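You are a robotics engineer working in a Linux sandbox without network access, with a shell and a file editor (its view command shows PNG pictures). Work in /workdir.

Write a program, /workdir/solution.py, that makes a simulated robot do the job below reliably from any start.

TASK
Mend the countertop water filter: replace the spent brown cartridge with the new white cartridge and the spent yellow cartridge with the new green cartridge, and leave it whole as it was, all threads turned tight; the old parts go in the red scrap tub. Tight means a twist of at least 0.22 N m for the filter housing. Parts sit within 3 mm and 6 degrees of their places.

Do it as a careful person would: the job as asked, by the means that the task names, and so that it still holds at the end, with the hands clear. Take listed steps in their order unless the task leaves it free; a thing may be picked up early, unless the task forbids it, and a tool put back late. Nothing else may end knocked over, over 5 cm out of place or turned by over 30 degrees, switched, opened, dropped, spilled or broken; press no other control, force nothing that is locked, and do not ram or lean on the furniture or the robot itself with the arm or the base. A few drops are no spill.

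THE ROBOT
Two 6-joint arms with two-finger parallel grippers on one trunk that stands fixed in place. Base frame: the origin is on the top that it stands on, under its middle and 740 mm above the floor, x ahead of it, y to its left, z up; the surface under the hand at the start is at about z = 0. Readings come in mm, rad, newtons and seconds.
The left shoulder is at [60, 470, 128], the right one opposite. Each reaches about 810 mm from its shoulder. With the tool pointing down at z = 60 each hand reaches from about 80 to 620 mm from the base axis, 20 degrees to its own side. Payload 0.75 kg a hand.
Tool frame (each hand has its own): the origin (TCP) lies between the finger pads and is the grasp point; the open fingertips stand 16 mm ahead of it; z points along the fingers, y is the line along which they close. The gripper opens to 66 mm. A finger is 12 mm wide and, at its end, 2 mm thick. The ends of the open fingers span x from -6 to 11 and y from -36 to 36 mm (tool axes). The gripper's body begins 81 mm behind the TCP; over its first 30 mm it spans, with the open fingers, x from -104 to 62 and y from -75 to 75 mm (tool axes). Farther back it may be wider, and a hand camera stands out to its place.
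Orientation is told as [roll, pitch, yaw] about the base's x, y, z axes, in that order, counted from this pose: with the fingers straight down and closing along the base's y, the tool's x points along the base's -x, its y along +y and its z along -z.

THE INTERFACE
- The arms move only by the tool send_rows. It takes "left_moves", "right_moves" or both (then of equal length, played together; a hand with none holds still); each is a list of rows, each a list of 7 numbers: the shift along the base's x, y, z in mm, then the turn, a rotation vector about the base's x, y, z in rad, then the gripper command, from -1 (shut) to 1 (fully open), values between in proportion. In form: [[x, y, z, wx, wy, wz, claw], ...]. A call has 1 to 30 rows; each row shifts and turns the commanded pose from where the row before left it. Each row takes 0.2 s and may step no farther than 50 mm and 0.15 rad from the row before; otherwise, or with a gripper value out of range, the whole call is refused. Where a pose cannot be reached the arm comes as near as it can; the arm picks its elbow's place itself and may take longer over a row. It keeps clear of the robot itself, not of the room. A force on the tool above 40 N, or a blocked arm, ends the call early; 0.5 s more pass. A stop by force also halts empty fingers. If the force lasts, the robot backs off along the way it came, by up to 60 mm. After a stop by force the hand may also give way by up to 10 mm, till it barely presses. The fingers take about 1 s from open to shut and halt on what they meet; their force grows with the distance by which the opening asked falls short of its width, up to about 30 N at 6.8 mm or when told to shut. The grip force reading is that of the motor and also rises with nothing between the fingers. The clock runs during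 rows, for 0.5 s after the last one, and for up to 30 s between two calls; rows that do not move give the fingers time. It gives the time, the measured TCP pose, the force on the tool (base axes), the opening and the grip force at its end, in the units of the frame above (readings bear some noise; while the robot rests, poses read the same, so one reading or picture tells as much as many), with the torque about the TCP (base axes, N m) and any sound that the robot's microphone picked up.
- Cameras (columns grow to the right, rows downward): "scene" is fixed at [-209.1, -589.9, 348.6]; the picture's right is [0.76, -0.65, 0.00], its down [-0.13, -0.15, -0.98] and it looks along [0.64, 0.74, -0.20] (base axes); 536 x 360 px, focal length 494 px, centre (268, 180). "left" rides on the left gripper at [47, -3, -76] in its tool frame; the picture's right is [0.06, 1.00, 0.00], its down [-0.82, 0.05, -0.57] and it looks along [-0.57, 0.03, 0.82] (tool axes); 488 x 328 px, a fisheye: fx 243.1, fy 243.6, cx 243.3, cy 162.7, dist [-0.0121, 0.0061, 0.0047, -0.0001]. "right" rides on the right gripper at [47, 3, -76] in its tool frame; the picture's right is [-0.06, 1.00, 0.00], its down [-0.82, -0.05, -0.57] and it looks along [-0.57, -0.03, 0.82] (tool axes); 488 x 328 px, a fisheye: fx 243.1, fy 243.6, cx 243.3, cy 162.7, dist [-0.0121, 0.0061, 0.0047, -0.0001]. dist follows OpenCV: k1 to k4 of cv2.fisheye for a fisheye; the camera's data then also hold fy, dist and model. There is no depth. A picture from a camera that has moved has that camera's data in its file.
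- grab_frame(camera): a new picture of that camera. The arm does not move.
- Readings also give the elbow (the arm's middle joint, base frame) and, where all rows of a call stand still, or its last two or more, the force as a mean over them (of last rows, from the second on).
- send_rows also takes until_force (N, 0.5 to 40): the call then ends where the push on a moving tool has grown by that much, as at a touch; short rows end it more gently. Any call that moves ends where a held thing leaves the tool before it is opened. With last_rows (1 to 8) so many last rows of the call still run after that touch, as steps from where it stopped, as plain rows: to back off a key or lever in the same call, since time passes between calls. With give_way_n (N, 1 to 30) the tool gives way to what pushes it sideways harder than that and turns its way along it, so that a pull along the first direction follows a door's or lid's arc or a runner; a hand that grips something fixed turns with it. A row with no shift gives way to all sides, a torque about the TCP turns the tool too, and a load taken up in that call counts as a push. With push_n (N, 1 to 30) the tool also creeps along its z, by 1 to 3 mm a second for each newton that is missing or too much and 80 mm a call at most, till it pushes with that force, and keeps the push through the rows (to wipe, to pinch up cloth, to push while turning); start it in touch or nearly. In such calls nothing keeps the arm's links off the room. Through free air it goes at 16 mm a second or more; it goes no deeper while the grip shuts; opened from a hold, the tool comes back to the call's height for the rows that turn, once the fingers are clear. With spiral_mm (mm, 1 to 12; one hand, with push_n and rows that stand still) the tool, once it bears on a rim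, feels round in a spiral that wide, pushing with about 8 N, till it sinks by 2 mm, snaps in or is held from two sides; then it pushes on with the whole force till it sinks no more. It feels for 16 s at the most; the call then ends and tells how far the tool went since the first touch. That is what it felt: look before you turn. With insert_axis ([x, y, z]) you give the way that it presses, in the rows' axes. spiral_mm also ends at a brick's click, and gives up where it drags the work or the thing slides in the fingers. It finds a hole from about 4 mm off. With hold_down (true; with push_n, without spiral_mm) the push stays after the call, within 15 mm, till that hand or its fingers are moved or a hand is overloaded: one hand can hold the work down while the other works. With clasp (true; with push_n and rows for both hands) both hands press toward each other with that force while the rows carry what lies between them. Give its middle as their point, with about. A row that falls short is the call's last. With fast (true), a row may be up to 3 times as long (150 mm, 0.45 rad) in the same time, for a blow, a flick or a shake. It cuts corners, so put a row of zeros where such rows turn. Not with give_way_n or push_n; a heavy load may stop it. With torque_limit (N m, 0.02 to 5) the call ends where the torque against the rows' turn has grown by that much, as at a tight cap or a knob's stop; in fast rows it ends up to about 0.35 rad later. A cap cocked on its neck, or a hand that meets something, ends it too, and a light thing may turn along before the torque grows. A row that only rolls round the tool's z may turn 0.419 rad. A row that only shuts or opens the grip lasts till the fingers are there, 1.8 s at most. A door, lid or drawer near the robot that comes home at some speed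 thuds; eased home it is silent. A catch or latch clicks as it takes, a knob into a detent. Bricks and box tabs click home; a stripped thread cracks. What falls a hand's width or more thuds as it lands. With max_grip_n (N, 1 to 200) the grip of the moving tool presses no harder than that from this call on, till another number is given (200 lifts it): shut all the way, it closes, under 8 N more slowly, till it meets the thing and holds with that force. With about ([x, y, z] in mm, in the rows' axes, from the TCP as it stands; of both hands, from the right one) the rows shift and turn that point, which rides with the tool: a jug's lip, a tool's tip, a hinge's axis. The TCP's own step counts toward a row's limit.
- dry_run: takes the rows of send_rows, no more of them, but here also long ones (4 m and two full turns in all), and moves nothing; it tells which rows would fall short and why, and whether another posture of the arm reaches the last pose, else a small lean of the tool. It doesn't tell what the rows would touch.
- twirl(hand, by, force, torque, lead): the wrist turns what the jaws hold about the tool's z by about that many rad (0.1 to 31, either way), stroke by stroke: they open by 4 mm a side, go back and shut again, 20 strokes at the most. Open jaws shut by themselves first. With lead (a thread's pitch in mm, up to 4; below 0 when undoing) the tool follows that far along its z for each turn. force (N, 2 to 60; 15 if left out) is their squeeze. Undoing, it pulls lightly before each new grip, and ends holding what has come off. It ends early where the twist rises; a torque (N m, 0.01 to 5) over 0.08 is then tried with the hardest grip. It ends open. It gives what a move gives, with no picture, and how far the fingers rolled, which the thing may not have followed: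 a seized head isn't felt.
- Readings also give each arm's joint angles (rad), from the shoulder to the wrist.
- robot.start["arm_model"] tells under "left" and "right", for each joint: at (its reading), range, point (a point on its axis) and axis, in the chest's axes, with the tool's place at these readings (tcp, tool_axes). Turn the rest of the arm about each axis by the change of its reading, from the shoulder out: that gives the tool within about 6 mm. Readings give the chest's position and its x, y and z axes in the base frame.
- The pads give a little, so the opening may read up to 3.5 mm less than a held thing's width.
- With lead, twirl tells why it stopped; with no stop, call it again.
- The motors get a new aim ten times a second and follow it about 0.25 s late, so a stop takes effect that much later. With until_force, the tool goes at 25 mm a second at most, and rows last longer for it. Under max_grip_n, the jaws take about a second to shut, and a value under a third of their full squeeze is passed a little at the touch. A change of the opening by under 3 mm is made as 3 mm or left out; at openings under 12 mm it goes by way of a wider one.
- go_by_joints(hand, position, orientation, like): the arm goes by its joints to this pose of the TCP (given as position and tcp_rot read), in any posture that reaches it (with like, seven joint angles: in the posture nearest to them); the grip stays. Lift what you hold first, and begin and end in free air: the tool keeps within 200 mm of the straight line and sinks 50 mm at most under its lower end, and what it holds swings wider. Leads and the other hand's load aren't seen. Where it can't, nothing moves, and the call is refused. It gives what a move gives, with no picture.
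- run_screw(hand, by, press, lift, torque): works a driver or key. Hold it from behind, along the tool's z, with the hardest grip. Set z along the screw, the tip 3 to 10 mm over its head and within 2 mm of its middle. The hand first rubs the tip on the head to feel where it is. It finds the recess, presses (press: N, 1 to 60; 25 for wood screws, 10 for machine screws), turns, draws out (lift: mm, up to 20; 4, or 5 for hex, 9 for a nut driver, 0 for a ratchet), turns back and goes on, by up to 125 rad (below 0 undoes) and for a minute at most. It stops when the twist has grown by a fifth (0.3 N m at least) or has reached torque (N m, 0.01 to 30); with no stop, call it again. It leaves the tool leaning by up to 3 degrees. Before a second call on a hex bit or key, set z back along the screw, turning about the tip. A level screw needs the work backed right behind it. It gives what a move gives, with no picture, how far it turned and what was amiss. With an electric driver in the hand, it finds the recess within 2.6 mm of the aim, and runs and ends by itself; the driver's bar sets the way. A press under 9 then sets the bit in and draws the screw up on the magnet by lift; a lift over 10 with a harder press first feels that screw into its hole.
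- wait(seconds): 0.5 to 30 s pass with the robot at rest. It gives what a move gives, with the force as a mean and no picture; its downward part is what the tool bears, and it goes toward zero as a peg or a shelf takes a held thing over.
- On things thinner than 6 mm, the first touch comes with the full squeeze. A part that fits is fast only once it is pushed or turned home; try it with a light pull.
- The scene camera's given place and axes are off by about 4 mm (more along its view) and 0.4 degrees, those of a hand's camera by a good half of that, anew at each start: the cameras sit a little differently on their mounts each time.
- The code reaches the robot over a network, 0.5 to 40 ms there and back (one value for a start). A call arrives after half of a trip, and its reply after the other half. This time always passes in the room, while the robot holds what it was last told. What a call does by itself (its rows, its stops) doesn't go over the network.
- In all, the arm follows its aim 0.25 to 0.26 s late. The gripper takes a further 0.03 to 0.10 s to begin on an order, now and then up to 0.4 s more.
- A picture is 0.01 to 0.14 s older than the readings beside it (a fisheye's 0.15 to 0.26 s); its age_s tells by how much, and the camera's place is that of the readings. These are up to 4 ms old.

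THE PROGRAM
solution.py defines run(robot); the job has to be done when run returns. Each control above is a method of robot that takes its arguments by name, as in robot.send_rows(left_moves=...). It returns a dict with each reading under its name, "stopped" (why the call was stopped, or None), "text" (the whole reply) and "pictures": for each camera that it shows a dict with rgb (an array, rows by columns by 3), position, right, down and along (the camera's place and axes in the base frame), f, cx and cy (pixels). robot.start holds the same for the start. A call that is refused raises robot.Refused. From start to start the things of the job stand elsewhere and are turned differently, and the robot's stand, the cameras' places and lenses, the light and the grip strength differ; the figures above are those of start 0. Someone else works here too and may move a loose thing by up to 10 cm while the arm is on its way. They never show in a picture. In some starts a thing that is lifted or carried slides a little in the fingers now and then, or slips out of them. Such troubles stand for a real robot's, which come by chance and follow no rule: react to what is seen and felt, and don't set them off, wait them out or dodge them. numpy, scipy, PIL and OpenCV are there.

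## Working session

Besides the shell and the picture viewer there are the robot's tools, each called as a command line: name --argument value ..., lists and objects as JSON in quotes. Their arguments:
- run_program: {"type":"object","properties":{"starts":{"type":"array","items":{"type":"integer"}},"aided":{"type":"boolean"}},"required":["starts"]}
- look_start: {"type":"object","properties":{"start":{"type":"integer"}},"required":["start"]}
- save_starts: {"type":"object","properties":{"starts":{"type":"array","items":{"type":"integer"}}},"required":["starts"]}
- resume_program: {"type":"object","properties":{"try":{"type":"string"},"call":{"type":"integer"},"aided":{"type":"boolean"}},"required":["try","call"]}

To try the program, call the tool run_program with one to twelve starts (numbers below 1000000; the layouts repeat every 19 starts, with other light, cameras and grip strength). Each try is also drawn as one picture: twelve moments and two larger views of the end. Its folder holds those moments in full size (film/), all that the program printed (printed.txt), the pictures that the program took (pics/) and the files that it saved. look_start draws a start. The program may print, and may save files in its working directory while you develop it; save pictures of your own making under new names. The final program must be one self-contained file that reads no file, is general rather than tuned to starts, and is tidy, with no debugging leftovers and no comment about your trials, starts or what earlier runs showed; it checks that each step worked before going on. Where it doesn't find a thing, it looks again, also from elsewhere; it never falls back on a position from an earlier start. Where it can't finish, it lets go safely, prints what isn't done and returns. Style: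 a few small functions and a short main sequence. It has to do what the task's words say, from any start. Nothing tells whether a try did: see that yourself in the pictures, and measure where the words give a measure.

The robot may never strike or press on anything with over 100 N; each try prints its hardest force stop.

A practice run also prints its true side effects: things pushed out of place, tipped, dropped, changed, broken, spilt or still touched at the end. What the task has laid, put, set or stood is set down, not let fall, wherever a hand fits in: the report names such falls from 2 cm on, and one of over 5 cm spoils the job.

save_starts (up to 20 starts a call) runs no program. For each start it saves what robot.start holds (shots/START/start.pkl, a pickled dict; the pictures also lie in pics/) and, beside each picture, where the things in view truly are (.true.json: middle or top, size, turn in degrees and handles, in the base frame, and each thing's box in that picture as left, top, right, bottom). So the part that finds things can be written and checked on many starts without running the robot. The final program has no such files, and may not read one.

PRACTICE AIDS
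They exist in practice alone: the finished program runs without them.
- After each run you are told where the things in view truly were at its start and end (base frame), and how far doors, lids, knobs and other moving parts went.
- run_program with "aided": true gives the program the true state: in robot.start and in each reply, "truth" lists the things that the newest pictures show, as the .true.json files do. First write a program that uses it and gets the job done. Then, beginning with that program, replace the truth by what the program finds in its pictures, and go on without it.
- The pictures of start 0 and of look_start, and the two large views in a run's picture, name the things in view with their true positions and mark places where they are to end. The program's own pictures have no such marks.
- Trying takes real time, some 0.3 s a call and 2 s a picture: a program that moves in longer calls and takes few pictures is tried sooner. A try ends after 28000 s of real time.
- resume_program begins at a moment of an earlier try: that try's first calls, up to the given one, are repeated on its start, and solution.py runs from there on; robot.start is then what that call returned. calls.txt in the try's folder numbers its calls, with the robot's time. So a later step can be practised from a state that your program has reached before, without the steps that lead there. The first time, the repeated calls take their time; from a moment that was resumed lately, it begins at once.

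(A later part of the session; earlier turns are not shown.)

run_program --starts '[2,10,12,15,17,7]' --aided true

```text
start 2: the program ran to its end; ended at 540 s after 345 calls; force stops 5, the hardest at 40 N; side effects: wf base was pushed out of place; wf housing1 is still touched; wf white does not stay where it was left; wf housing1 does not stay where it was left; wf housing0 does not stay where it was left; wf spent yellow does not stay where it was left; picture: runs/025_start2/film.png
truly, at the start (base frame, mm): red seal middle [200.0, 15.0, 40.0], turned -90.0 degrees; white cartridge middle [126.0, 221.0, 48.0], turned -26.0 degrees; red seal middle [200.0, -70.0, 40.0], turned -90.0 degrees; black cartridge middle [200.0, -70.0, 86.0], turned -90.0 degrees; red seal middle [200.0, -155.0, 40.0], turned -90.0 degrees; green cartridge middle [53.0, 140.0, 48.0], turned 65.0 degrees; filter housing middle [200.0, 15.0, 98.0], turned -90.0 degrees; filter housing middle [200.0, -70.0, 98.0], turned -90.0 degrees; filter housing middle [200.0, -155.0, 98.0], turned -90.0 degrees; filter spout middle [200.0, -265.0, 125.0], turned -90.0 degrees; spent brown cartridge middle [200.0, 15.0, 86.0], turned -90.0 degrees; spent yellow cartridge middle [200.0, -155.0, 86.0], turned -90.0 degrees; red scrap tub top [267.0, 238.0, 4.0], turned -96.0 degrees; leaflet middle [510.0, 76.0, 133.0], turned -88.0 degrees; seal board middle [340.0, -240.0, 13.0], turned -90.0 degrees; red scrap tub middle [267.0, 238.0, 20.0], turned -96.0 degrees
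truly, at the end (base frame, mm): red seal middle [255.0, 46.0, 111.0], turned -136.0 degrees; white cartridge middle [247.0, 40.0, 155.0], turned -110.0 degrees; red seal middle [195.0, -12.0, 93.0], turned -136.0 degrees; black cartridge middle [188.0, -18.0, 137.0], turned -128.0 degrees; red seal middle [136.0, -70.0, 75.0], turned -136.0 degrees; green cartridge middle [53.0, 140.0, 48.0], turned 65.0 degrees; filter housing middle [245.0, 38.0, 167.0], turned 0.0 degrees; filter housing middle [186.0, -20.0, 149.0], turned -136.0 degrees; filter housing middle [126.0, -78.0, 131.0], turned -136.0 degrees; filter spout middle [45.0, -156.0, 135.0], turned -136.0 degrees; spent brown cartridge middle [251.0, 245.0, 21.0], turned -6.0 degrees; spent yellow cartridge middle [128.0, -76.0, 119.0], turned -126.0 degrees; red scrap tub top [266.0, 239.0, 4.0], turned -96.0 degrees; filter base middle [182.0, -25.0, 79.0], turned -136.0 degrees; seal board middle [340.0, -240.0, 13.0], turned -90.0 degrees; red scrap tub middle [266.0, 239.0, 20.0], turned -96.0 degrees
Mishap: the left hand has missed the housing of the brown cartridge
Mishap: the housing of the brown cartridge isn't where it was
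Mishap: the left arm was stopped: stopped in row 5 (left hand): the force on the tool passed its limit at 40 N (the readings are from after the stop); the commanded pose is now the measured one
Mishap: the left arm was stopped: stopped in row 6 (left hand): the held thing left the tool; the commanded pose is now the measured one
Mishap: the right arm was stopped: stopped in row 11 (right hand): the force on the tool passed its limit at 40 N (the readings are from after the stop); the commanded pose is now the measured one
Mishap: the right arm was stopped: stopped in row 3 (right hand): the force on the tool passed its limit at 40 N (the readings are from after the stop); the commanded pose is now the measured one
Mishap: the right arm was stopped: stopped in row 3 (right hand): the force on the tool passed its limit at 40 N (the readings are from after the stop); the commanded pose is now the measured one
Mishap: the right arm was stopped: stopped in row 3 (right hand): the force on the tool passed its limit at 40 N (the readings are from after the stop); the commanded pose is now the measured one
Mishap: a place is out of the right arm's reach
Mishap: a place is out of the right arm's reach
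Mishap: a place is out of the right arm's reach
Mishap: a place is out of the right arm's reach
Mishap: a place is out of the right arm's reach
Mishap: a place is out of the right arm's reach
Mishap: a place is out of the right arm's reach
Mishap: a place is out of the right arm's reach
Mishap: a place is out of the right arm's reach
Mishap: a place is out of the right arm's reach
Mishap: a place is out of the right arm's reach
Mishap: a place is out of the right arm's reach
Mishap: a place is out of the right arm's reach
Mishap: a place is out of the right arm's reach
Mishap: a place is out of the right arm's reach
Mishap: a place is out of the right arm's reach
Not done: screw the housing tight over the white cartridge; take the housing off the yellow cartridge; lay the yellow cartridge in the tub; seat the green cartridge; screw the housing tight over the green cartridge; take the hands clear
calls 345 time 540.0 cpu 39

start 10: the program ran to its end; ended at 707 s after 431 calls; force stops 1, the hardest at 40 N; side effects: none; picture: runs/025_start10/film.png
truly, at the start (base frame, mm): red seal middle [300.0, 15.0, 40.0], turned -90.0 degrees; white cartridge middle [79.0, 61.0, 48.0], turned 50.0 degrees; red seal middle [300.0, -70.0, 40.0], turned -90.0 degrees; black cartridge middle [300.0, -70.0, 86.0], turned -90.0 degrees; red seal middle [300.0, -155.0, 40.0], turned -90.0 degrees; green cartridge middle [136.0, 136.0, 48.0], turned -40.0 degrees; filter housing middle [300.0, 15.0, 98.0], turned -90.0 degrees; filter housing middle [300.0, -70.0, 98.0], turned -90.0 degrees; filter housing middle [300.0, -155.0, 98.0], turned -90.0 degrees; filter spout middle [300.0, -265.0, 125.0], turned -90.0 degrees; spent brown cartridge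 middle [300.0, 15.0, 86.0], turned -90.0 degrees; spent yellow cartridge middle [300.0, -155.0, 86.0], turned -90.0 degrees; red scrap tub top [307.0, 211.0, 4.0], turned -85.0 degrees; filter base middle [300.0, -91.0, 30.0], turned -90.0 degrees; red scrap tub middle [307.0, 211.0, 20.0], turned -85.0 degrees; leaflet middle [549.0, 154.0, 133.0], turned -90.0 degrees
truly, at the end (base frame, mm): red seal middle [300.0, 15.0, 40.0], turned -90.0 degrees; white cartridge middle [300.0, 16.0, 86.0], turned 21.0 degrees; red seal middle [300.0, -70.0, 40.0], turned -90.0 degrees; black cartridge middle [300.0, -70.0, 86.0], turned -90.0 degrees; red seal middle [300.0, -155.0, 40.0], turned -90.0 degrees; green cartridge middle [301.0, -156.0, 86.0], turned -40.0 degrees; filter housing middle [300.0, 15.0, 98.0], turned 8.0 degrees; filter housing middle [300.0, -70.0, 98.0], turned -90.0 degrees; filter housing middle [300.0, -155.0, 98.0], turned -68.0 degrees; filter spout middle [301.0, -265.0, 125.0], turned -90.0 degrees; spent brown cartridge middle [327.0, 214.0, 20.0], turned 4.0 degrees; spent yellow cartridge middle [288.0, 209.0, 20.0], turned 6.0 degrees; red scrap tub top [308.0, 211.0, 4.0], turned -85.0 degrees; red scrap tub middle [308.0, 211.0, 20.0], turned -85.0 degrees; seal board middle [440.0, -240.0, 13.0], turned -90.0 degrees; filter base middle [300.0, -91.0, 30.0], turned -90.0 degrees
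The filter is mended.
calls 431 time 706.9 cpu 42

start 12: the program ran to its end; ended at 777 s after 462 calls; force stops 0; side effects: none; picture: runs/025_start12/film.png
truly, at the start (base frame, mm): red seal middle [200.0, 15.0, 40.0], turned -90.0 degrees; white cartridge middle [67.0, 223.0, 48.0], turned -97.0 degrees; red seal middle [200.0, -70.0, 40.0], turned -90.0 degrees; black cartridge middle [200.0, -70.0, 86.0], turned -90.0 degrees; red seal middle [200.0, -155.0, 40.0], turned -90.0 degrees; green cartridge middle [78.0, 43.0, 48.0], turned 63.0 degrees; filter housing middle [200.0, 15.0, 98.0], turned -90.0 degrees; filter housing middle [200.0, -70.0, 98.0], turned -90.0 degrees; filter housing middle [200.0, -155.0, 98.0], turned -90.0 degrees; filter spout middle [200.0, -265.0, 125.0], turned -90.0 degrees; spent brown cartridge middle [200.0, 15.0, 86.0], turned -90.0 degrees; spent yellow cartridge middle [200.0, -155.0, 86.0], turned -90.0 degrees; red scrap tub top [195.0, 235.0, 4.0], turned -75.0 degrees; leaflet middle [495.0, 2.0, 133.0], turned -90.0 degrees; seal board middle [340.0, -240.0, 13.0], turned -90.0 degrees; filter base middle [200.0, -91.0, 30.0], turned -90.0 degrees
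truly, at the end (base frame, mm): red seal middle [200.0, 15.0, 40.0], turned -90.0 degrees; white cartridge middle [200.0, 16.0, 86.0], turned -112.0 degrees; red seal middle [200.0, -70.0, 40.0], turned -90.0 degrees; black cartridge middle [200.0, -70.0, 86.0], turned -90.0 degrees; red seal middle [200.0, -155.0, 40.0], turned -90.0 degrees; green cartridge middle [200.0, -155.0, 86.0], turned 62.0 degrees; filter housing middle [200.0, 15.0, 98.0], turned 15.0 degrees; filter housing middle [200.0, -70.0, 98.0], turned -90.0 degrees; filter housing middle [200.0, -155.0, 98.0], turned -107.0 degrees; filter spout middle [200.0, -264.0, 125.0], turned -90.0 degrees; spent brown cartridge middle [172.0, 228.0, 20.0], turned -165.0 degrees; spent yellow cartridge middle [212.0, 236.0, 21.0], turned -164.0 degrees; red scrap tub top [195.0, 235.0, 4.0], turned -75.0 degrees; red scrap tub middle [195.0, 235.0, 20.0], turned -75.0 degrees; seal board middle [340.0, -240.0, 13.0], turned -90.0 degrees; filter base middle [200.0, -91.0, 30.0], turned -90.0 degrees
Mishap: the left arm was stopped: out of reach
Mishap: the left hand has missed the yellow cartridge
The filter is mended.
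calls 462 time 776.7 cpu 58

start 15: the program ran to its end; ended at 400 s after 247 calls; force stops 0; side effects: none; picture: runs/025_start15/film.png
truly, at the start (base frame, mm): red seal middle [300.0, 15.0, 40.0], turned -90.0 degrees; white cartridge middle [199.0, 36.0, 48.0], turned 21.0 degrees; red seal middle [300.0, -70.0, 40.0], turned -90.0 degrees; black cartridge middle [300.0, -70.0, 86.0], turned -90.0 degrees; red seal middle [300.0, -155.0, 40.0], turned -90.0 degrees; green cartridge middle [192.0, -100.0, 48.0], turned -179.0 degrees; filter housing middle [300.0, 15.0, 98.0], turned -90.0 degrees; filter housing middle [300.0, -70.0, 98.0], turned -90.0 degrees; filter housing middle [300.0, -155.0, 98.0], turned -90.0 degrees; filter spout middle [300.0, -265.0, 125.0], turned -90.0 degrees; spent brown cartridge middle [300.0, 15.0, 86.0], turned -90.0 degrees; spent yellow cartridge middle [300.0, -155.0, 86.0], turned -90.0 degrees; red scrap tub top [305.0, 191.0, 4.0], turned 12.0 degrees; seal board middle [440.0, -240.0, 13.0], turned -90.0 degrees; red scrap tub middle [305.0, 191.0, 20.0], turned 12.0 degrees; filter base middle [300.0, -91.0, 30.0], turned -90.0 degrees
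truly, at the end (base frame, mm): red seal middle [313.0, 15.0, 40.0], turned -93.0 degrees; white cartridge middle [313.0, 15.0, 86.0], turned 39.0 degrees; red seal middle [309.0, -70.0, 40.0], turned -93.0 degrees; black cartridge middle [309.0, -70.0, 86.0], turned -93.0 degrees; red seal middle [304.0, -154.0, 40.0], turned -93.0 degrees; green cartridge middle [192.0, -100.0, 48.0], turned -179.0 degrees; filter housing middle [313.0, 15.0, 107.0], turned -97.0 degrees; filter housing middle [309.0, -70.0, 98.0], turned -93.0 degrees; filter housing middle [304.0, -154.0, 98.0], turned -93.0 degrees; filter spout middle [298.0, -264.0, 125.0], turned -93.0 degrees; spent brown cartridge middle [344.0, 209.0, 20.0], turned 13.0 degrees; spent yellow cartridge middle [304.0, -154.0, 86.0], turned -93.0 degrees; red scrap tub top [305.0, 191.0, 4.0], turned 12.0 degrees; red scrap tub middle [305.0, 191.0, 20.0], turned 12.0 degrees; seal board middle [440.0, -240.0, 13.0], turned -90.0 degrees; filter base middle [308.0, -91.0, 30.0], turned -93.0 degrees
Mishap: the left hand has missed the housing of the brown cartridge
Mishap: the housing of the brown cartridge lies another way round
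Mishap: no hand can get at the housing of the brown cartridge
Mishap: no hand can get at the housing of the brown cartridge
Mishap: no hand can get at the housing of the brown cartridge
Mishap: no hand can get at the housing of the brown cartridge
Mishap: no hand can get at the housing of the brown cartridge
Mishap: no hand can get at the housing of the brown cartridge
Mishap: no hand can get at the housing of the brown cartridge
Mishap: no hand can get at the housing of the brown cartridge
Mishap: no hand can get at the housing of the brown cartridge
Mishap: no hand can get at the housing of the brown cartridge
Not done: screw the housing tight over the white cartridge; take the housing off the yellow cartridge; lay the yellow cartridge in the tub; seat the green cartridge; screw the housing tight over the green cartridge
calls 247 time 399.7 cpu 45

start 17: the program ran to its end; ended at 712 s after 436 calls; force stops 2, the hardest at 40 N; side effects: none; picture: runs/025_start17/film.png
truly, at the start (base frame, mm): red seal middle [200.0, 15.0, 40.0], turned -90.0 degrees; white cartridge middle [25.0, 281.0, 48.0], turned 89.0 degrees; red seal middle [200.0, -70.0, 40.0], turned -90.0 degrees; black cartridge middle [200.0, -70.0, 86.0], turned -90.0 degrees; red seal middle [200.0, -155.0, 40.0], turned -90.0 degrees; green cartridge middle [91.0, -153.0, 48.0], turned 8.0 degrees; filter housing middle [200.0, 15.0, 98.0], turned -90.0 degrees; filter housing middle [200.0, -70.0, 98.0], turned -90.0 degrees; filter housing middle [200.0, -155.0, 98.0], turned -90.0 degrees; filter spout middle [200.0, -265.0, 125.0], turned -90.0 degrees; spent brown cartridge middle [200.0, 15.0, 86.0], turned -90.0 degrees; spent yellow cartridge middle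 [200.0, -155.0, 86.0], turned -90.0 degrees; red scrap tub top [210.0, 260.0, 4.0], turned 11.0 degrees; leaflet middle [428.0, 137.0, 133.0], turned -89.0 degrees; seal board middle [340.0, -240.0, 13.0], turned -90.0 degrees; filter base middle [200.0, -91.0, 30.0], turned -90.0 degrees
truly, at the end (base frame, mm): red seal middle [200.0, 16.0, 40.0], turned -90.0 degrees; white cartridge middle [199.0, 16.0, 86.0], turned 55.0 degrees; red seal middle [200.0, -69.0, 40.0], turned -90.0 degrees; black cartridge middle [200.0, -69.0, 86.0], turned -90.0 degrees; red seal middle [200.0, -154.0, 40.0], turned -90.0 degrees; green cartridge middle [199.0, -153.0, 86.0], turned 53.0 degrees; filter housing middle [200.0, 16.0, 98.0], turned 13.0 degrees; filter housing middle [200.0, -69.0, 98.0], turned -90.0 degrees; filter housing middle [200.0, -154.0, 98.0], turned -119.0 degrees; filter spout middle [199.0, -264.0, 125.0], turned -90.0 degrees; spent brown cartridge middle [180.0, 246.0, 20.0], turned -169.0 degrees; spent yellow cartridge middle [221.0, 239.0, 37.0], turned 164.0 degrees; red scrap tub top [210.0, 260.0, 4.0], turned 11.0 degrees; red scrap tub middle [210.0, 260.0, 20.0], turned 11.0 degrees; seal board middle [340.0, -240.0, 13.0], turned -90.0 degrees; leaflet middle [428.0, 137.0, 133.0], turned -89.0 degrees
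Mishap: the left arm was stopped: stopped in row 14 (left hand): the force on the tool passed its limit at 40 N (the readings are from after the stop); the commanded pose is now the measured one
Mishap: the left arm was stopped: stopped in row 14 (left hand): the force on the tool passed its limit at 40 N (the readings are from after the stop); the commanded pose is now the measured one
The filter is mended.
calls 436 time 711.6 cpu 46

start 7: the program ran to its end; ended at 730 s after 445 calls; force stops 0; side effects: none; picture: runs/025_start7/film.png
truly, at the start (base frame, mm): red seal middle [200.0, 15.0, 40.0], turned -90.0 degrees; white cartridge middle [189.0, 258.0, 48.0], turned 174.0 degrees; red seal middle [200.0, -70.0, 40.0], turned -90.0 degrees; black cartridge middle [200.0, -70.0, 86.0], turned -90.0 degrees; red seal middle [200.0, -155.0, 40.0], turned -90.0 degrees; green cartridge middle [94.0, 132.0, 48.0], turned 170.0 degrees; filter housing middle [200.0, 15.0, 98.0], turned -90.0 degrees; filter housing middle [200.0, -70.0, 98.0], turned -90.0 degrees; filter housing middle [200.0, -155.0, 98.0], turned -90.0 degrees; filter spout middle [200.0, -265.0, 125.0], turned -90.0 degrees; spent brown cartridge middle [200.0, 15.0, 86.0], turned -90.0 degrees; spent yellow cartridge middle [200.0, -155.0, 86.0], turned -90.0 degrees; red scrap tub top [303.0, 225.0, 4.0], turned -89.0 degrees; seal board middle [340.0, -240.0, 13.0], turned -90.0 degrees; filter base middle [200.0, -91.0, 30.0], turned -90.0 degrees; leaflet middle [504.0, 39.0, 133.0], turned -90.0 degrees
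truly, at the end (base frame, mm): red seal middle [200.0, 15.0, 40.0], turned -90.0 degrees; white cartridge middle [200.0, 15.0, 86.0], turned 173.0 degrees; red seal middle [200.0, -70.0, 40.0], turned -90.0 degrees; black cartridge middle [200.0, -70.0, 86.0], turned -90.0 degrees; red seal middle [200.0, -155.0, 40.0], turned -90.0 degrees; green cartridge middle [201.0, -155.0, 86.0], turned 158.0 degrees; filter housing middle [200.0, 15.0, 98.0], turned 18.0 degrees; filter housing middle [200.0, -70.0, 98.0], turned -90.0 degrees; filter housing middle [200.0, -155.0, 98.0], turned -119.0 degrees; filter spout middle [200.0, -264.0, 125.0], turned -90.0 degrees; spent brown cartridge middle [294.0, 228.0, 21.0], turned -178.0 degrees; spent yellow cartridge middle [336.0, 235.0, 20.0], turned -170.0 degrees; red scrap tub top [303.0, 225.0, 4.0], turned -89.0 degrees; red scrap tub middle [303.0, 225.0, 20.0], turned -89.0 degrees; seal board middle [340.0, -240.0, 13.0], turned -90.0 degrees; filter base middle [200.0, -91.0, 30.0], turned -90.0 degrees
The filter is mended.
calls 445 time 729.9 cpu 46
```

```bash
cd /workdir && cat tr.sh; cat src/9_dev.py; grep -n "Mishap\|^ *[a-z_]* *$" runs/025_start2/trace.txt | head -20; wc -l runs/025_start2/trace.txt
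```

```text
# usage: tr.sh RUN [from] [to]  -- condensed trace
d=$(ls -d runs/$1* | head -1); grep -v ' roll \| grip \| swing \| line \|>> rest\| choose ' $d/trace.txt | cut -c1-${W:-175} | sed -n "${2:-1},${3:-200}p"


# ================================================================ DEV TAIL
import pickle, traceback, time as _time, copy as _copy
np.set_printoptions(precision=1, suppress=True, linewidth=220)
LOG = []; CUR = {}; OUT = []
def say(*a):
    OUT.append(f"[{len(LOG)} t={CUR.get('t',0):.0f}] " + ' '.join(str(x) for x in a))
_print = print
def print(*a):
    say('PRINT', *a); _print(*a)
def _strip(r):
    r = dict(r)
    if r.get('pictures'): r['pictures'] = {k: {a: b for a, b in v.items() if a != 'rgb'} for k, v in r['pictures'].items()}
    return r
class Proxy:
    def __init__(s, robot): s.robot = robot; s.start = robot.start; s.Refused = robot.Refused
    def __getattr__(s, name):
        def call(**k):
            r = getattr(s.robot, name)(**k); LOG.append((name, k, _strip(r))); CUR['t'] = r.get('time_s', CUR.get('t', 0))
            if r.get('truth'): CUR['truth'] = r['truth']
            extra = ' | '.join(l for l in r['text'].split('\n') if not l.startswith(('time_s', 'left_', 'right_', 'chest', 'left joints', 'right joints', 'head pan', 'stops so far')))
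            if name != 'grab_frame' and (r['stopped'] or extra.strip()): say('   !', name, r['stopped'], extra[:300])
            return r
        return call
def _truth(thing):
    nm = {'brown': 'spent brown cartridge', 'yellow': 'spent yellow cartridge'}.get(thing.colour, f'{thing.colour} cartridge') if thing.colour else 'filter housing'
    c = [t for t in CUR.get('truth', []) if t['name'] == nm and 'centre' in t]
    if not c or thing.foot is None: return ''
    t = min(c, key=lambda t: norm(np.array(t['centre']) - thing.at(.5)))
    return f"est {thing.at(.5)} tilt {np.degrees(np.arccos(np.clip(thing.axis[2],-1,1))):.1f} err {thing.at(.5) - t['centre']} truetilt {t['tilt']}"
def _snap(kind, **k):
    w = CUR['world']
    SNAP.append(dict(kind=kind, call=len(LOG), filter=_copy.copy(w.filter), tub=_copy.copy(w.tub), back=w.back, cal=[a.calibration.copy() for a in w.arms],
        held=[a.held and a.held.name for a in w.arms], things={t.name: (_copy.copy(t.foot), _copy.copy(t.axis), t.socket, t.in_hand, t.lost, t.rise) for t in (*w.housings.values(), *w.cartridges.values())}, truth=CUR.get('truth'), **k))
SNAP = []
def _trace(name, after=None, before=None):
    f = globals()[name]
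    def g(*a, **k):
        if before: before(*a)
        r = f(*a, **k)
        if after: after(r, *a)
        return r
    globals()[name] = g
def _ft():
    w = CUR['world']; c = [t for t in CUR.get('truth', []) if t['name'] == 'black cartridge']
    return f"filter {w.filter[:2]} {np.degrees(w.filter[2]):.1f} fit {CUR['fit'][0]}/{CUR['fit'][1]:.2f}" + (f" err {w.filter[:2] - c[0]['centre'][:2]}" if c else '')
def _nm(a): return ' '.join(getattr(x, 'side', None) or getattr(x, 'name', None) or x for x in a if isinstance(x, (Arm, Thing, str)))
for _n in ('survey', 'open_housing', 'discard', 'insert', 'close_housing', 'pick', 'park', 'recover', 'let_go', 'take_off', 'put_on', 'search', 'drag'):
    if _n in globals(): _trace(_n, before=lambda *a, _n=_n: (say('>>', _n, _nm(a)), _snap(_n)))
_trace('adjust', lambda r, w, views, matches, *a: CUR.update(fit=((abs(r) < 1.8).sum(), (abs(r) < 1.8).sum() / max(1, sum(m[3] for m in matches)))))
_trace('align_filter', lambda r, w, views, *a: say('    align', len(views), r, _ft()))
_trace('find_loose', lambda r, w, views, t, rad: say('    find_loose', t.name, len(views), rad, r, t.socket, _truth(t)), lambda w, views, t, rad: _snap('relocate', thing=t.name, views=[v.call for v in views], radius=rad))
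_trace('find_thing', lambda r, w, views, t, m, rad, ly: (rad == 20 and _snap('track', thing=t.name, views=[v.call for v in views], middle=m, lying=ly), say('    see', t.name, f'{r[0]:.2f}', 'lying' if ly else 'standing', rad, r[1])))
_trace('track', lambda r, w, a, t: say('    track', t.name, _truth(t)))
_trace('find_slab', lambda r, v, c, *a: say('    slab', c, f'{r[1]:.2f}'))
_trace('rate_in_socket', lambda r, w, v, t, k: say('    in_socket', t.name, k, f'{r:.2f}'))
_trace('path_margin', lambda r, *a: CUR.update(margin=max(r, CUR.get('margin', -99))))
_trace('travel', lambda r, *a: CUR['margin'] < 0 and say('    margin', f"{CUR['margin']:.0f}"), lambda *a: CUR.update(margin=-99))
_trace('screw_down', lambda r, *a: say('    screw_down', r and f'{r:.2f}'))
_trace('twist', lambda r, arm, angle: 0 < angle < 0.1 and say('    tighten', f'{r:.3f}', arm.reply[arm.side + '_ft_torque'][2], arm.gap))
_trace('on_thread', lambda r, arm: say('    on_thread', r, arm.tip_place, arm.torque, _truth(arm.held)))
_trace('upside_down', lambda r, v, t: say('    upside_down', t.name, r))
_trace('measure_hold', lambda r, v, t: say('    hold', t.name, f'{r:.2f}', t.in_hand[0], f'{np.degrees(np.arctan2(t.in_hand[1][0], -t.in_hand[1][2])):.1f}', 'gap', v.arm.gap, _truth(t)), lambda v, t: _snap('hold', thing=t.name, views=[v.call]))
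_trace('find_tub', lambda r, w, views: say('    tub', len(views), r, w.tub, [(t['centre'], t['yaw']) for t in CUR.get('truth', []) if 'tub' in t['name'] and 'centre' in t]))
_trace('choose', lambda r, w, arm, poses, *a: say('    choose', arm.side, len(poses), r[0], f'room {r[1]:.0f}'))
_look = Arm.look
def _look2(s):
    v = _look(s); v.call = len(LOG); _snap('look', side=s.side); return v
Arm.look = _look2
_W = World.__init__
def _W2(s, robot): CUR['world'] = s; _W(s, robot)
World.__init__ = _W2
def _armtrace(name):
    f = getattr(Arm, name)
    def g(s, *a, **k):
        n = len(LOG); r = f(s, *a, **k); R, p = s.pose(); rp = s.reply
        miss = f'miss {p + R @ s.tip - a[1] - a[0] @ s.tip} {np.degrees(norm(unrot(R @ a[0].T)[:2])):.1f}' if name in ('settle', 'line') else ''
        say('      ', name, s.side[0], len(LOG) - n, 'p', p, 'tip z %.1f' % (p + R @ s.tip)[2], miss, 'F', rp[s.side + '_force'], 'T', rp[s.side + '_ft_torque'], 'j6 %.2f gap %.1f' % (s.angles[5], s.gap), r if r is not None else '')
        return r
    setattr(Arm, name, g)
for _n in ('settle', 'line', 'lower', 'roll', 'grip', 'swing'): _armtrace(_n)
_run = run
def run(robot):
    t0 = _time.process_time()
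    try: _run(Proxy(robot))
    except Exception:
        say(traceback.format_exc()); _print(traceback.format_exc()[-900:])
    _print('calls', len(LOG), 'time', CUR.get('t'), 'cpu %.0f' % (_time.process_time() - t0))
    pickle.dump((robot.start, LOG, SNAP), open('log.pkl', 'wb')); open('trace.txt', 'w').write('\n'.join(OUT) + '\n')
226:[231 t=372] PRINT Mishap: the left hand has missed the housing of the brown cartridge
251:[260 t=412] PRINT Mishap: the housing of the brown cartridge isn't where it was
285:[300 t=477] PRINT Mishap: the left arm was stopped: stopped in row 5 (left hand): the force on the tool passed its limit at 40 N (the readings are from after the stop); the commanded pose is now the measured one
288:[301 t=479] PRINT Mishap: the left arm was stopped: stopped in row 6 (left hand): the held thing left the tool; the commanded pose is now the measured one
331:[340 t=534] PRINT Mishap: the right arm was stopped: stopped in row 11 (right hand): the force on the tool passed its limit at 40 N (the readings are from after the stop); the commanded pose is now the measured one
343:[343 t=538] PRINT Mishap: the right arm was stopped: stopped in row 3 (right hand): the force on the tool passed its limit at 40 N (the readings are from after the stop); the commanded pose is now the measured one
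346:[344 t=539] PRINT Mishap: the right arm was stopped: stopped in row 3 (right hand): the force on the tool passed its limit at 40 N (the readings are from after the stop); the commanded pose is now the measured one
349:[345 t=540] PRINT Mishap: the right arm was stopped: stopped in row 3 (right hand): the force on the tool passed its limit at 40 N (the readings are from after the stop); the commanded pose is now the measured one
351:[345 t=540] PRINT Mishap: a place is out of the right arm's reach
353:[345 t=540] PRINT Mishap: a place is out of the right arm's reach
355:[345 t=540] PRINT Mishap: a place is out of the right arm's reach
357:[345 t=540] PRINT Mishap: a place is out of the right arm's reach
359:[345 t=540] PRINT Mishap: a place is out of the right arm's reach
361:[345 t=540] PRINT Mishap: a place is out of the right arm's reach
363:[345 t=540] PRINT Mishap: a place is out of the right arm's reach
365:[345 t=540] PRINT Mishap: a place is out of the right arm's reach
367:[345 t=540] PRINT Mishap: a place is out of the right arm's reach
369:[345 t=540] PRINT Mishap: a place is out of the right arm's reach
371:[345 t=540] PRINT Mishap: a place is out of the right arm's reach
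373:[345 t=540] PRINT Mishap: a place is out of the right arm's reach
382 runs/025_start2/trace.txt
```

```bash
cd /workdir && sed -n 186,290p runs/025_start2/trace.txt | cut -c1-200
```

```text
[203 t=312]        grip l 1 p [199.3  16.6 160.3] tip z 160.3  F [-1.5, 9.4, -0.8] T [-0.16, -0.17, -0.13] j6 2.85 gap 52.7 
[204 t=316]        roll l 1 p [198.8  15.5 157.9] tip z 157.9  F [3.6, -5.8, 4.3] T [-0.29, 0.79, 0.15] j6 -2.83 gap 52.4 True
[205 t=317]        grip l 1 p [197.4  13.3 157.5] tip z 157.5  F [3.2, -7.9, 1.6] T [0.11, 0.09, 0.13] j6 -2.84 gap 66.0 
[206 t=321]        roll l 1 p [196.3  15.5 155.3] tip z 155.3  F [-1.5, 7.2, -3.4] T [-0.15, 0.03, -0.1] j6 2.85 gap 66.0 True
[207 t=322]        grip l 1 p [199.5  16.  155.9] tip z 155.9  F [1.5, 1.2, 0.1] T [0.1, 0.03, 0.01] j6 2.85 gap 53.0 
[208 t=326]        roll l 1 p [198.8  15.5 154.2] tip z 154.2  F [3.5, -9.4, 5.5] T [0.08, 0.61, 0.16] j6 -2.84 gap 53.0 True
[209 t=328]        grip l 1 p [197.2  13.7 153.7] tip z 153.7  F [1.8, -4.5, 1.0] T [-0.16, 0.06, 0.15] j6 -2.84 gap 66.0 
[210 t=331]        roll l 1 p [197.   16.2 152. ] tip z 152.0  F [-1.2, 7.5, -2.8] T [-0.15, 0.04, -0.09] j6 2.84 gap 66.0 True
[211 t=332]        grip l 1 p [199.7  16.7 153.3] tip z 153.3  F [1.2, 0.5, 0.5] T [0.09, -0.01, -0.01] j6 2.85 gap 53.4 
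[212 t=337]        roll l 1 p [198.7  15.9 150.3] tip z 150.3  F [3.3, -6.9, 6.1] T [-0.2, 0.73, 0.2] j6 -2.84 gap 53.0 True
[213 t=338]        grip l 1 p [197.4  13.4 151.3] tip z 151.3  F [3.0, -7.0, 2.7] T [0.07, 0.11, 0.13] j6 -2.85 gap 66.0 
[214 t=342]        roll l 1 p [197.2  16.  151. ] tip z 151.0  F [-1.3, 7.0, -2.6] T [-0.03, 0.07, -0.07] j6 2.84 gap 66.0 True
[215 t=343]        grip l 1 p [199.4  16.2 151. ] tip z 151.0  F [-0.4, 8.5, -0.5] T [-0.17, -0.28, -0.15] j6 2.85 gap 53.0 
[216 t=345]        roll l 1 p [200.5  15.6 150.6] tip z 150.6  F [4.8, -12.1, 6.5] T [0.81, 0.5, 0.17] j6 2.08 gap 53.4 True
[218 t=358]    ! send_rows stopped in row 20 (left hand): the held thing left the tool; the commanded pose is now the measured one stopped in row 20 (left hand): the held thing left the tool; the comm
[218 t=358]        roll l 2 p [230.   19.4 157.2] tip z 157.2  F [5.3, 0.5, -3.5] T [0.06, -0.07, -0.02] j6 -1.85 gap 0.0 False
[218 t=358]     screw_down 21.77
[219 t=358]        roll l 1 p [232.8  20.4 156.2] tip z 156.2  F [4.2, 0.9, -2.2] T [0.07, 0.11, 0.21] j6 -1.88 gap 0.0 True
[219 t=358]     tighten 0.021 0.21 0.0
[220 t=359]        roll l 1 p [232.9  20.  156.5] tip z 156.5  F [5.5, -0.7, -1.7] T [0.11, 0.08, 0.21] j6 -1.92 gap 0.0 True
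[220 t=359]     tighten 0.042 0.21 0.0
[221 t=360]        roll l 1 p [232.7  20.7 158.3] tip z 158.3  F [1.8, 4.0, -0.4] T [0.1, -0.11, 0.16] j6 -1.97 gap 0.0 True
[221 t=360]     tighten 0.047 0.16 0.0
[222 t=361]        roll l 1 p [232.3  20.5 158.3] tip z 158.3  F [4.3, -0.4, 0.4] T [0.05, 0.17, 0.18] j6 -2.00 gap 0.0 True
[222 t=361]     tighten 0.035 0.18 0.0
[223 t=361]        roll l 1 p [232.5  20.1 158.3] tip z 158.3  F [5.0, -2.8, 0.7] T [0.05, 0.04, 0.17] j6 -2.04 gap 0.0 True
[223 t=361]     tighten 0.040 0.17 0.0
[224 t=362]        roll l 1 p [232.3  20.7 158.6] tip z 158.6  F [1.8, 9.1, -3.5] T [-0.19, -0.23, 0.15] j6 -2.09 gap 0.0 True
[224 t=362]     tighten 0.046 0.15 0.0
[225 t=363]        roll l 1 p [232.1  20.6 158.6] tip z 158.6  F [5.6, -3.9, 3.4] T [0.08, 0.11, 0.16] j6 -2.12 gap 0.0 True
[225 t=363]     tighten 0.033 0.16 0.0
[226 t=364]        roll l 1 p [232.1  20.6 158.6] tip z 158.6  F [1.7, 8.8, -3.5] T [-0.18, -0.23, 0.15] j6 -2.16 gap 0.0 True
[226 t=364]     tighten 0.045 0.15 0.0
[227 t=364]        roll l 1 p [232.2  20.6 159.2] tip z 159.2  F [1.5, 8.6, -3.2] T [-0.16, -0.24, 0.11] j6 -2.21 gap 0.0 True
[227 t=364]     tighten 0.042 0.11 0.0
[228 t=365]        roll l 1 p [232.2  20.4 159.8] tip z 159.8  F [0.8, 8.5, -3.1] T [-0.16, -0.2, 0.14] j6 -2.24 gap 0.0 True
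[228 t=365]     tighten 0.038 0.14 0.0
[229 t=367]        grip l 1 p [220.7  17.4 159.7] tip z 159.7  F [-0.5, 0.4, 1.8] T [0.12, 0.01, 0.06] j6 -2.25 gap 66.0 
[230 t=370]        roll l 1 p [217.4  15.5 158.2] tip z 158.2  F [0.2, -1.5, 1.5] T [0.12, -0.03, -0.09] j6 2.84 gap 66.0 True
[231 t=372]        grip l 1 p [217.4  15.5 158.2] tip z 158.2  F [0.1, 0.2, 0.6] T [-0.11, -0.03, -0.12] j6 2.85 gap 0.0 
[231 t=372] PRINT Mishap: the left hand has missed the housing of the brown cartridge
[231 t=372] >> recover 
[231 t=372] >> let_go left
[233 t=374]        grip l 1 p [206.4  13.7 171.8] tip z 171.8  F [-3.6, 12.6, -3.6] T [-0.05, -0.11, -0.04] j6 2.85 gap 20.1 
[234 t=376]        line l 1 p [205.2  10.6 229.7] tip z 229.7 miss [-11.2  -3.8   9.6] 1.1 F [-4.7, 13.2, -5.6] T [-0.11, 0.06, -0.12] j6 2.86 gap 20.1 
[234 t=376] >> search housing of the brown cartridge
[236 t=382]        swing l 1 p [189.   51.8 234.4] tip z 234.4  F [3.7, -13.7, 3.5] T [0.12, -0.02, 0.12] j6 1.27 gap 20.1 
[237 t=383]        line l 1 p [187.2  54.7 246.1] tip z 246.1 miss [-0.8  1.8 -3.9] 0.2 F [0.7, -0.1, -4.7] T [-0.1, 0.02, 0.08] j6 1.27 gap 20.1 
[238 t=384]        roll l 1 p [187.3  54.7 249.6] tip z 249.6  F [0.2, 1.3, -3.1] T [0.01, 0.09, -0.12] j6 2.60 gap 20.1 True
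[241 t=386]        roll l 1 p [187.4  54.3 250.5] tip z 250.5  F [1.5, -4.2, -0.3] T [0.0, 0.03, 0.12] j6 1.58 gap 20.1 True
[244 t=388]        roll l 1 p [186.5  54.1 250.5] tip z 250.5  F [0.1, -0.9, -1.7] T [0.0, -0.03, 0.13] j6 0.53 gap 20.1 True
[247 t=390]        roll l 1 p [186.7  54.9 251.1] tip z 251.1  F [0.1, 4.8, -5.2] T [-0.09, 0.04, 0.1] j6 -0.51 gap 20.1 True
[250 t=392]        roll l 1 p [187.1  53.6 251.1] tip z 251.1  F [2.3, -6.6, 2.2] T [0.1, 0.0, 0.11] j6 -1.56 gap 20.1 True
[253 t=395]        roll l 1 p [187.1  53.6 251.1] tip z 251.1  F [2.4, -5.2, 1.5] T [0.0, 0.07, 0.08] j6 -2.61 gap 20.1 True
[255 t=396]     see housing of the brown cartridge 0.72 standing 170 [232.9 -43.7  38. ]
[255 t=396]     find_loose housing of the brown cartridge 6 170 True None est [232.9 -43.7  94. ] tilt 0.0 err [-0.1  0.3 -4. ] truetilt 0
[255 t=396] >> close_housing left brown
[255 t=396] >> put_on left housing of the brown cartridge brown
[255 t=396]     choose left 24 2 room 11
[255 t=396] >> pick left housing of the brown cartridge
[255 t=396]     choose left 24 2 room 11
[256 t=398]        grip l 1 p [185.6  54.4 252. ] tip z 252.0  F [-1.4, 3.2, -3.7] T [-0.12, -0.07, 0.14] j6 -2.62 gap 65.6 
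[258 t=412]        swing l 2 p [243.5 -38.7 205.9] tip z 205.9  F [-5.6, 16.0, -5.5] T [-0.13, -0.02, -0.12] j6 1.76 gap 65.6 
[260 t=412]     see housing of the brown cartridge 0.44 standing 20 [236. -49.  38.]
[260 t=412]     see housing of the brown cartridge 0.72 standing 120 [230.3 -45.5  38. ]
[260 t=412] PRINT Mishap: the housing of the brown cartridge isn't where it was
[260 t=412] >> recover 
[260 t=412] >> search housing of the brown cartridge
[261 t=419]        swing l 1 p [268.8 422.  294.9] tip z 294.9  F [4.9, -4.4, 5.8] T [0.07, 0.03, 0.12] j6 0.23 gap 65.6 
[262 t=420]        line l 1 p [259.5 423.9 290.7] tip z 290.7 miss [-0.7  0.9  0.7] 0.4 F [0.9, 1.4, 2.6] T [-0.03, -0.09, 0.02] j6 0.23 gap 65.6 
[263 t=425]        swing r 1 p [220.4 -80.6 252. ] tip z 252.0  F [-3.0, -9.7, -5.5] T [-0.07, 0.03, 0.17] j6 1.23 gap 66.0 
[264 t=427]        roll r 1 p [220.1 -79.1 252.3] tip z 252.3  F [-1.7, -7.3, -2.5] T [-0.08, 0.04, 0.17] j6 2.61 gap 66.0 True
[267 t=429]        roll r 1 p [220.3 -78.7 251.4] tip z 251.4  F [-3.0, -8.6, -5.3] T [0.07, -0.09, -0.13] j6 1.58 gap 66.0 True
[270 t=431]        roll r 1 p [220.1 -77.8 252. ] tip z 252.0  F [-1.1, -4.3, -1.3] T [0.05, -0.05, -0.13] j6 0.54 gap 66.0 True
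[273 t=433]        roll r 1 p [220.1 -77.6 251.4] tip z 251.4  F [-0.6, -0.3, 0.4] T [0.06, -0.04, -0.11] j6 -0.51 gap 66.0 True
[276 t=435]        roll r 1 p [219.5 -78.5 251.4] tip z 251.4  F [-2.5, -6.1, -4.8] T [0.1, -0.02, -0.16] j6 -1.56 gap 66.0 True
[279 t=437]        roll r 1 p [219.2 -79.  252. ] tip z 252.0  F [-3.2, -7.8, -4.0] T [0.01, -0.07, -0.13] j6 -2.60 gap 66.0 True
[281 t=438]     see housing of the brown cartridge 0.56 standing 170 [232.  -45.4  38. ]
[281 t=438]     see housing of the brown cartridge 0.28 lying 170 [235.4 154.1  27. ]
[281 t=438]     find_loose housing of the brown cartridge 6 170 True None est [232.  -45.4  94. ] tilt 0.0 err [-1.  -1.4 -4. ] truetilt 0
[281 t=438] >> close_housing left brown
[281 t=438] >> put_on left housing of the brown cartridge brown
[281 t=438]     choose left 24 2 room 11
[281 t=438] >> pick left housing of the brown cartridge
[281 t=438]     choose left 24 2 room 11
[283 t=454]        swing r 2 p [ 260.2 -422.2  289.6] tip z 289.6  F [4.6, 2.4, 5.9] T [-0.01, 0.09, 0.16] j6 0.28 gap 66.0 
[285 t=461]        swing l 2 p [229.8 -47.2 190.6] tip z 190.6  F [-4.9, 18.5, -5.7] T [-0.12, -0.03, -0.1] j6 1.76 gap 65.6 
[287 t=462]     see housing of the brown cartridge 0.70 standing 20 [231.1 -44.8  38. ]
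[287 t=462]     track housing of the brown cartridge est [231.1 -44.8  94. ] tilt 0.0 err [-1.9 -0.8 -4. ] truetilt 0
[288 t=463]        line l 1 p [229.5 -44.5 172.8] tip z 172.8 miss [-1.6  0.3 -0.2] 0.2 F [-2.9, 8.2, -0.8] T [-0.11, -0.08, -0.03] j6 1.77 gap 65.6 
[290 t=465]        settle l 2 p [231.8 -45.5 169.9] tip z 169.9 miss [ 0.7 -0.8 -3.1] 0.4 F [1.4, -3.2, 2.1] T [-0.07, -0.13, -0.11] j6 1.77 gap 65.6 
[291 t=467]        line l 1 p [230.  -45.7 124.6] tip z 124.6 miss [ -1.1  -0.9 -10.4] 0.9 F [6.0, -20.5, 3.0] T [0.15, 0.01, -0.09] j6 1.77 gap 65.6 
[292 t=468]        line l 1 p [230.2 -44.1 133.9] tip z 133.9 miss [-0.9  0.7 -1.1] 0.5 F [6.3, -19.8, 2.6] T [0.11, -0.05, -0.04] j6 1.77 gap 65.6 
[295 t=470]        settle l 4 p [230.8 -44.4 136.5] tip z 136.5 miss [-0.3  0.4  1.5] 0.4 F [-1.1, 0.7, -3.2] T [-0.03, -0.09, 0.09] j6 1.77 gap 65.6 
[296 t=472]        grip l 1 p [230.8 -45.7 136.1] tip z 136.1  F [0.9, -4.4, -0.2] T [-0.12, -0.2, 0.08] j6 1.77 gap 52.4 
[297 t=474]        line l 1 p [229.1 -44.8 154.9] tip z 57.0 miss [ -3.7   4.8 -21. ] 2.6 F [-8.4, 25.7, -25.3] T [0.19, 0.01, 0.02] j6 1.78 gap 52.4 
[299 t=475]     hold housing of the brown cartridge 0.78 [-4.2  0.9 93.3] 1.9 gap 52.4 est [229.6 -41.2 117.7] tilt 2.8 err [-1.4 -0.2  1.7] truetilt 4
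[299 t=475]     choose left 24 0 room 18
[300 t=477]    ! send_rows stopped in row 5 (left hand): the force on the tool passed its limit at 40 N (the readings are from after the stop); the commanded pose is now the measured one stopped in ro
[300 t=477] PRINT Mishap: the left arm was stopped: stopped in row 5 (left hand): the force on the tool passed its limit at 40 N (the readings are from after the stop); the commanded pose is now the m
[300 t=477] >> recover 
[301 t=479]    ! send_rows stopped in row 6 (left hand): the held thing left the tool; the commanded pose is now the measured one stopped in row 6 (left hand): the held thing left the tool; the comman
[301 t=479] PRINT Mishap: the left arm was stopped: stopped in row 6 (left hand): the held thing left the tool; the commanded pose is now the measured one
[301 t=479] >> recover 
[301 t=479] >> let_go left
```

```bash
cd /workdir && n=$(grep -n "Mishap" runs/025_start15/trace.txt | head -1 | cut -d: -f1); sed -n $((n-36)),$((n+32))p runs/025_start15/trace.txt | cut -c1-200
```

```text
[177 t=279]        line l 1 p [127.3 130.3 137.4] tip z 137.4 miss [-0.8 -0.4  2.4] 0.6 F [-0.2, -1.5, 4.6] T [0.12, 0.05, -0.03] j6 1.36 gap 66.0 
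[177 t=279]        settle l 0 p [127.3 130.3 137.4] tip z 137.4 miss [-0.8 -0.4  2.4] 0.6 F [-0.2, -1.5, 4.6] T [0.12, 0.05, -0.03] j6 1.36 gap 66.0 
[178 t=281]        line l 1 p [128.3 130.6  97.1] tip z 97.1 miss [ 0.2 -0.1  0.1] 0.2 F [-0.5, -1.4, 4.2] T [0.13, 0.04, 0.03] j6 1.36 gap 66.0 
[178 t=281]        settle l 0 p [128.3 130.6  97.1] tip z 97.1 miss [ 0.2 -0.1  0.1] 0.2 F [-0.5, -1.4, 4.2] T [0.13, 0.04, 0.03] j6 1.36 gap 66.0 
[179 t=282]        grip l 1 p [128.  131.9  95.7] tip z 95.7  F [-2.0, 0.6, 3.4] T [-0.01, -0.01, 0.0] j6 1.35 gap 52.3 
[180 t=284]        line l 1 p [129.3 134.7 133.1] tip z 37.4 miss [ 1.5  4.2 -2.6] 0.8 F [-0.1, 0.4, -6.3] T [-0.12, 0.03, 0.03] j6 1.36 gap 52.3 
[182 t=285]     hold housing of the brown cartridge 0.73 [ 0.5 -0.1 93.4] -0.1 gap 52.3 est [128.8 135.3  95.7] tilt 1.1 err [-1.2 -1.7  2.7] truetilt 0
[182 t=285]     choose left 24 0 room 19
[183 t=289]        line l 1 p [107.  241.9 141.8] tip z 48.4 miss [ 0.1 -2.1  2.9] 0.9 F [0.9, -8.9, 1.0] T [-0.1, -0.1, 0.0] j6 1.36 gap 52.3 
[184 t=292]        swing l 1 p [246.2 113.5 234.8] tip z 141.4  F [-6.2, 10.4, -7.8] T [-0.16, -0.01, 0.06] j6 1.07 gap 52.3 
[185 t=294]        line l 1 p [301.   18.2 237.1] tip z 143.7 miss [ 1.   0.8 -1.3] 0.2 F [-10.2, 18.0, -10.2] T [-0.07, -0.09, 0.16] j6 1.07 gap 52.3 
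[187 t=295]     hold housing of the brown cartridge 0.81 [ 3.6  0.2 98.1] -1.4 gap 52.3 est [299.   18.1 195. ] tilt 1.1 err [-1.   2.1  1. ] truetilt 2
[187 t=295]     align 1 True filter [301.4 -67.5] -0.1 fit 185/0.84 err [1.4 2.5]
[188 t=297]        line l 1 p [302.   17.  233.6] tip z 135.4 miss [ 0.9  0.2 -3.6] 0.4 F [-0.4, 1.5, 1.5] T [-0.08, 0.03, -0.02] j6 1.07 gap 52.3 
[188 t=297]        settle l 1 p [302.   17.  233.6] tip z 135.4 miss [ 0.9  0.2 -3.6] 0.4 F [-0.4, 1.5, 1.5] T [-0.08, 0.03, -0.02] j6 1.07 gap 52.3 
[189 t=299]        line l 1 p [301.5  17.1 152.8] tip z 54.7 miss [ -0.4   2.6 -12.3] 1.8 F [9.3, -17.3, 3.4] T [0.1, 0.1, -0.12] j6 1.07 gap 52.3 
[191 t=300]     hold housing of the brown cartridge 0.81 [ 3.6  0.5 96.9] -1.5 gap 52.3 est [299.1  18.3 111.9] tilt 1.8 err [-1.9  1.3  0.9] truetilt 2
[191 t=300]     align 1 True filter [300.  -68.7] -0.4 fit 129/0.93 err [-0.   1.3]
[192 t=302]        line l 1 p [300.7  15.7 151.9] tip z 54.9 miss [ 1.  -0.1 -1. ] 0.0 F [9.6, -18.6, 3.2] T [0.09, 0.09, -0.06] j6 1.08 gap 52.3 
[194 t=304]        settle l 3 p [299.3  16.3 151.7] tip z 54.8 miss [-0.7 -0.1 -1.2] 0.3 F [9.9, -17.3, 2.2] T [-0.02, -0.09, -0.05] j6 1.08 gap 52.3 
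[195 t=305]        line l 1 p [300.2  16.7 151.7] tip z 54.8 miss [0.6 0.6 0.8] 0.2 F [-6.5, 12.8, -4.8] T [-0.01, 0.05, -0.06] j6 1.08 gap 52.3 
[198 t=308]        lower l 3 p [299.4  15.7 150.2] tip z 53.3  F [4.8, -9.9, 13.6] T [0.9, 0.3, -0.01] j6 1.08 gap 52.3 2.296377163832986
[199 t=309]    ! send_rows stopped in row 3 (left hand): the torque grew by the amount asked; the commanded pose is now the measured one stopped in row 3 (left hand): the torque grew by the amount ask
[199 t=309]        roll l 1 p [299.9  16.1 149.6] tip z 52.7  F [-2.7, 4.8, -3.0] T [-0.28, -0.29, 0.09] j6 1.12 gap 52.3 False
[199 t=309]     on_thread True [299.3  15.5  52.7] 0.09 est [299.1  18.3 111.9] tilt 1.8 err [-0.9  3.3  4.9] truetilt 0
[201 t=311]        grip l 1 p [298.2  12.5 157.6] tip z 157.6  F [2.4, -3.8, -3.0] T [-0.13, 0.01, -0.06] j6 1.12 gap 66.0 
[202 t=313]        roll l 1 p [300.5  15.7 169.8] tip z 169.8  F [-7.1, 16.3, -5.6] T [-0.15, 0.01, -0.08] j6 2.84 gap 66.0 True
[203 t=314]        grip l 1 p [300.1  14.7 169.3] tip z 169.3  F [-1.9, 3.5, 0.4] T [0.27, 0.0, -0.01] j6 2.85 gap 52.6 
[204 t=319]        roll l 1 p [307.4  21.8 165.7] tip z 165.7  F [4.5, -2.7, 8.2] T [-0.38, 0.61, 0.2] j6 -2.84 gap 52.6 True
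[205 t=320]        grip l 1 p [304.3  16.5 165.7] tip z 165.7  F [0.0, -0.1, 1.5] T [0.12, 0.06, 0.11] j6 -2.85 gap 65.8 
[206 t=324]        roll l 1 p [301.4  16.1 166. ] tip z 166.0  F [-7.1, 14.9, -6.1] T [-0.15, 0.01, -0.08] j6 2.84 gap 65.5 True
[207 t=325]        grip l 1 p [300.9  14.9 165. ] tip z 165.0  F [-2.0, 5.7, -0.8] T [0.13, -0.01, -0.09] j6 2.85 gap 52.0 
[208 t=329]        roll l 1 p [302.4  13.6 161.6] tip z 161.6  F [7.3, -9.5, 4.0] T [0.04, 0.09, 0.11] j6 -2.84 gap 51.4 True
[209 t=330]        grip l 1 p [302.6  13.2 161. ] tip z 161.0  F [3.8, -8.0, 2.8] T [0.13, 0.0, 0.06] j6 -2.85 gap 66.0 
[210 t=334]        roll l 1 p [299.3  14.  163.5] tip z 163.5  F [-6.6, 15.0, -4.4] T [-0.1, -0.01, -0.07] j6 2.84 gap 66.0 True
[211 t=335]        grip l 1 p [300.9  13.9 164.2] tip z 164.2  F [-3.2, 8.2, -0.1] T [-0.08, -0.12, -0.06] j6 2.85 gap 48.0 
[211 t=335] PRINT Mishap: the left hand has missed the housing of the brown cartridge
[211 t=335] >> recover 
[211 t=335] >> let_go left
[213 t=338]        grip l 1 p [301.7  13.4 182.2] tip z 182.2  F [0.0, 0.7, -1.1] T [0.1, -0.01, 0.03] j6 2.86 gap 65.8 
[214 t=340]        line l 1 p [300.8  14.9 241.9] tip z 241.9 miss [ 3.7  0.5 15.8] 1.6 F [-8.2, 18.5, -10.2] T [-0.09, -0.13, 0.08] j6 2.85 gap 65.8 
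[214 t=340] >> search housing of the brown cartridge
[216 t=346]        swing l 1 p [275.8  49.5 231.2] tip z 231.2  F [3.5, -9.7, 2.5] T [-0.08, -0.13, 0.11] j6 1.08 gap 65.8 
[217 t=348]        line l 1 p [281.2  55.4 253.6] tip z 253.6 miss [-0.6  3.7  3.6] 0.2 F [-6.4, 11.4, -8.0] T [-0.12, -0.03, 0.07] j6 1.07 gap 65.8 
[218 t=349]        roll l 1 p [282.8  53.9 254.5] tip z 254.5  F [4.1, -8.0, 4.8] T [0.07, 0.09, -0.15] j6 2.61 gap 65.8 True
[221 t=351]        roll l 1 p [282.5  53.7 254.5] tip z 254.5  F [1.4, -5.3, 2.7] T [0.08, -0.02, 0.07] j6 1.58 gap 65.8 True
[224 t=353]        roll l 1 p [282.1  54.4 254.9] tip z 254.9  F [-1.5, 1.1, -1.6] T [-0.07, 0.02, 0.08] j6 0.53 gap 65.8 True
[227 t=356]        roll l 1 p [282.4  54.7 253.9] tip z 253.9  F [-1.2, 0.6, 0.9] T [-0.06, 0.01, 0.07] j6 -0.51 gap 65.8 True
[230 t=358]        roll l 1 p [282.8  54.1 253.9] tip z 253.9  F [2.5, -4.6, 4.0] T [0.08, 0.09, 0.06] j6 -1.56 gap 65.8 True
[233 t=360]        roll l 1 p [282.   55.6 254.9] tip z 254.9  F [-7.1, 12.7, -8.8] T [-0.07, -0.08, 0.11] j6 -2.60 gap 65.8 True
[235 t=361]     see housing of the brown cartridge 0.29 standing 170 [259.8 153.4   4. ]
[235 t=361]     see housing of the brown cartridge 0.45 lying 170 [242.7 236.9  31. ]
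[235 t=361]     find_loose housing of the brown cartridge 6 170 True None est [257.  182.8  31. ] tilt 90.0 err [-56.  167.8 -76. ] truetilt 0
[235 t=361] >> close_housing left brown
[235 t=361] >> put_on left housing of the brown cartridge brown
[235 t=361]     choose left 0 None room -inf
[235 t=361]     choose left 0 None room -inf
[235 t=361]     choose right 0 None room -inf
[235 t=361]     choose left 12 10 room -7
[235 t=361]     choose right 12 10 room -7
[235 t=361]     choose left 24 19 room 4
[235 t=361] >> pick left housing of the brown cartridge
[235 t=361]     choose left 24 19 room 4
[237 t=372]        swing l 2 p [263.1 171.6 155. ] tip z 155.0  F [5.7, -9.7, 1.6] T [0.07, 0.09, -0.08] j6 -0.35 gap 65.8 
[238 t=374]        line l 1 p [257.3 183.3 100.6] tip z 100.6 miss [0.3 0.6 3.6] 0.6 F [1.0, -2.4, 3.9] T [0.13, 0.03, 0.01] j6 -0.35 gap 65.8 
[240 t=375]     see housing of the brown cartridge 0.49 lying 20 [264.6 121.5  31. ]
[240 t=375]     see housing of the brown cartridge 0.50 lying 120 [263.3 125.9  31. ]
[240 t=375]     track housing of the brown cartridge est [259.7 177.3  31. ] tilt 90.0 err [-53.3 162.3 -76. ] truetilt 0
[240 t=375] PRINT Mishap: the housing of the brown cartridge lies another way round
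```

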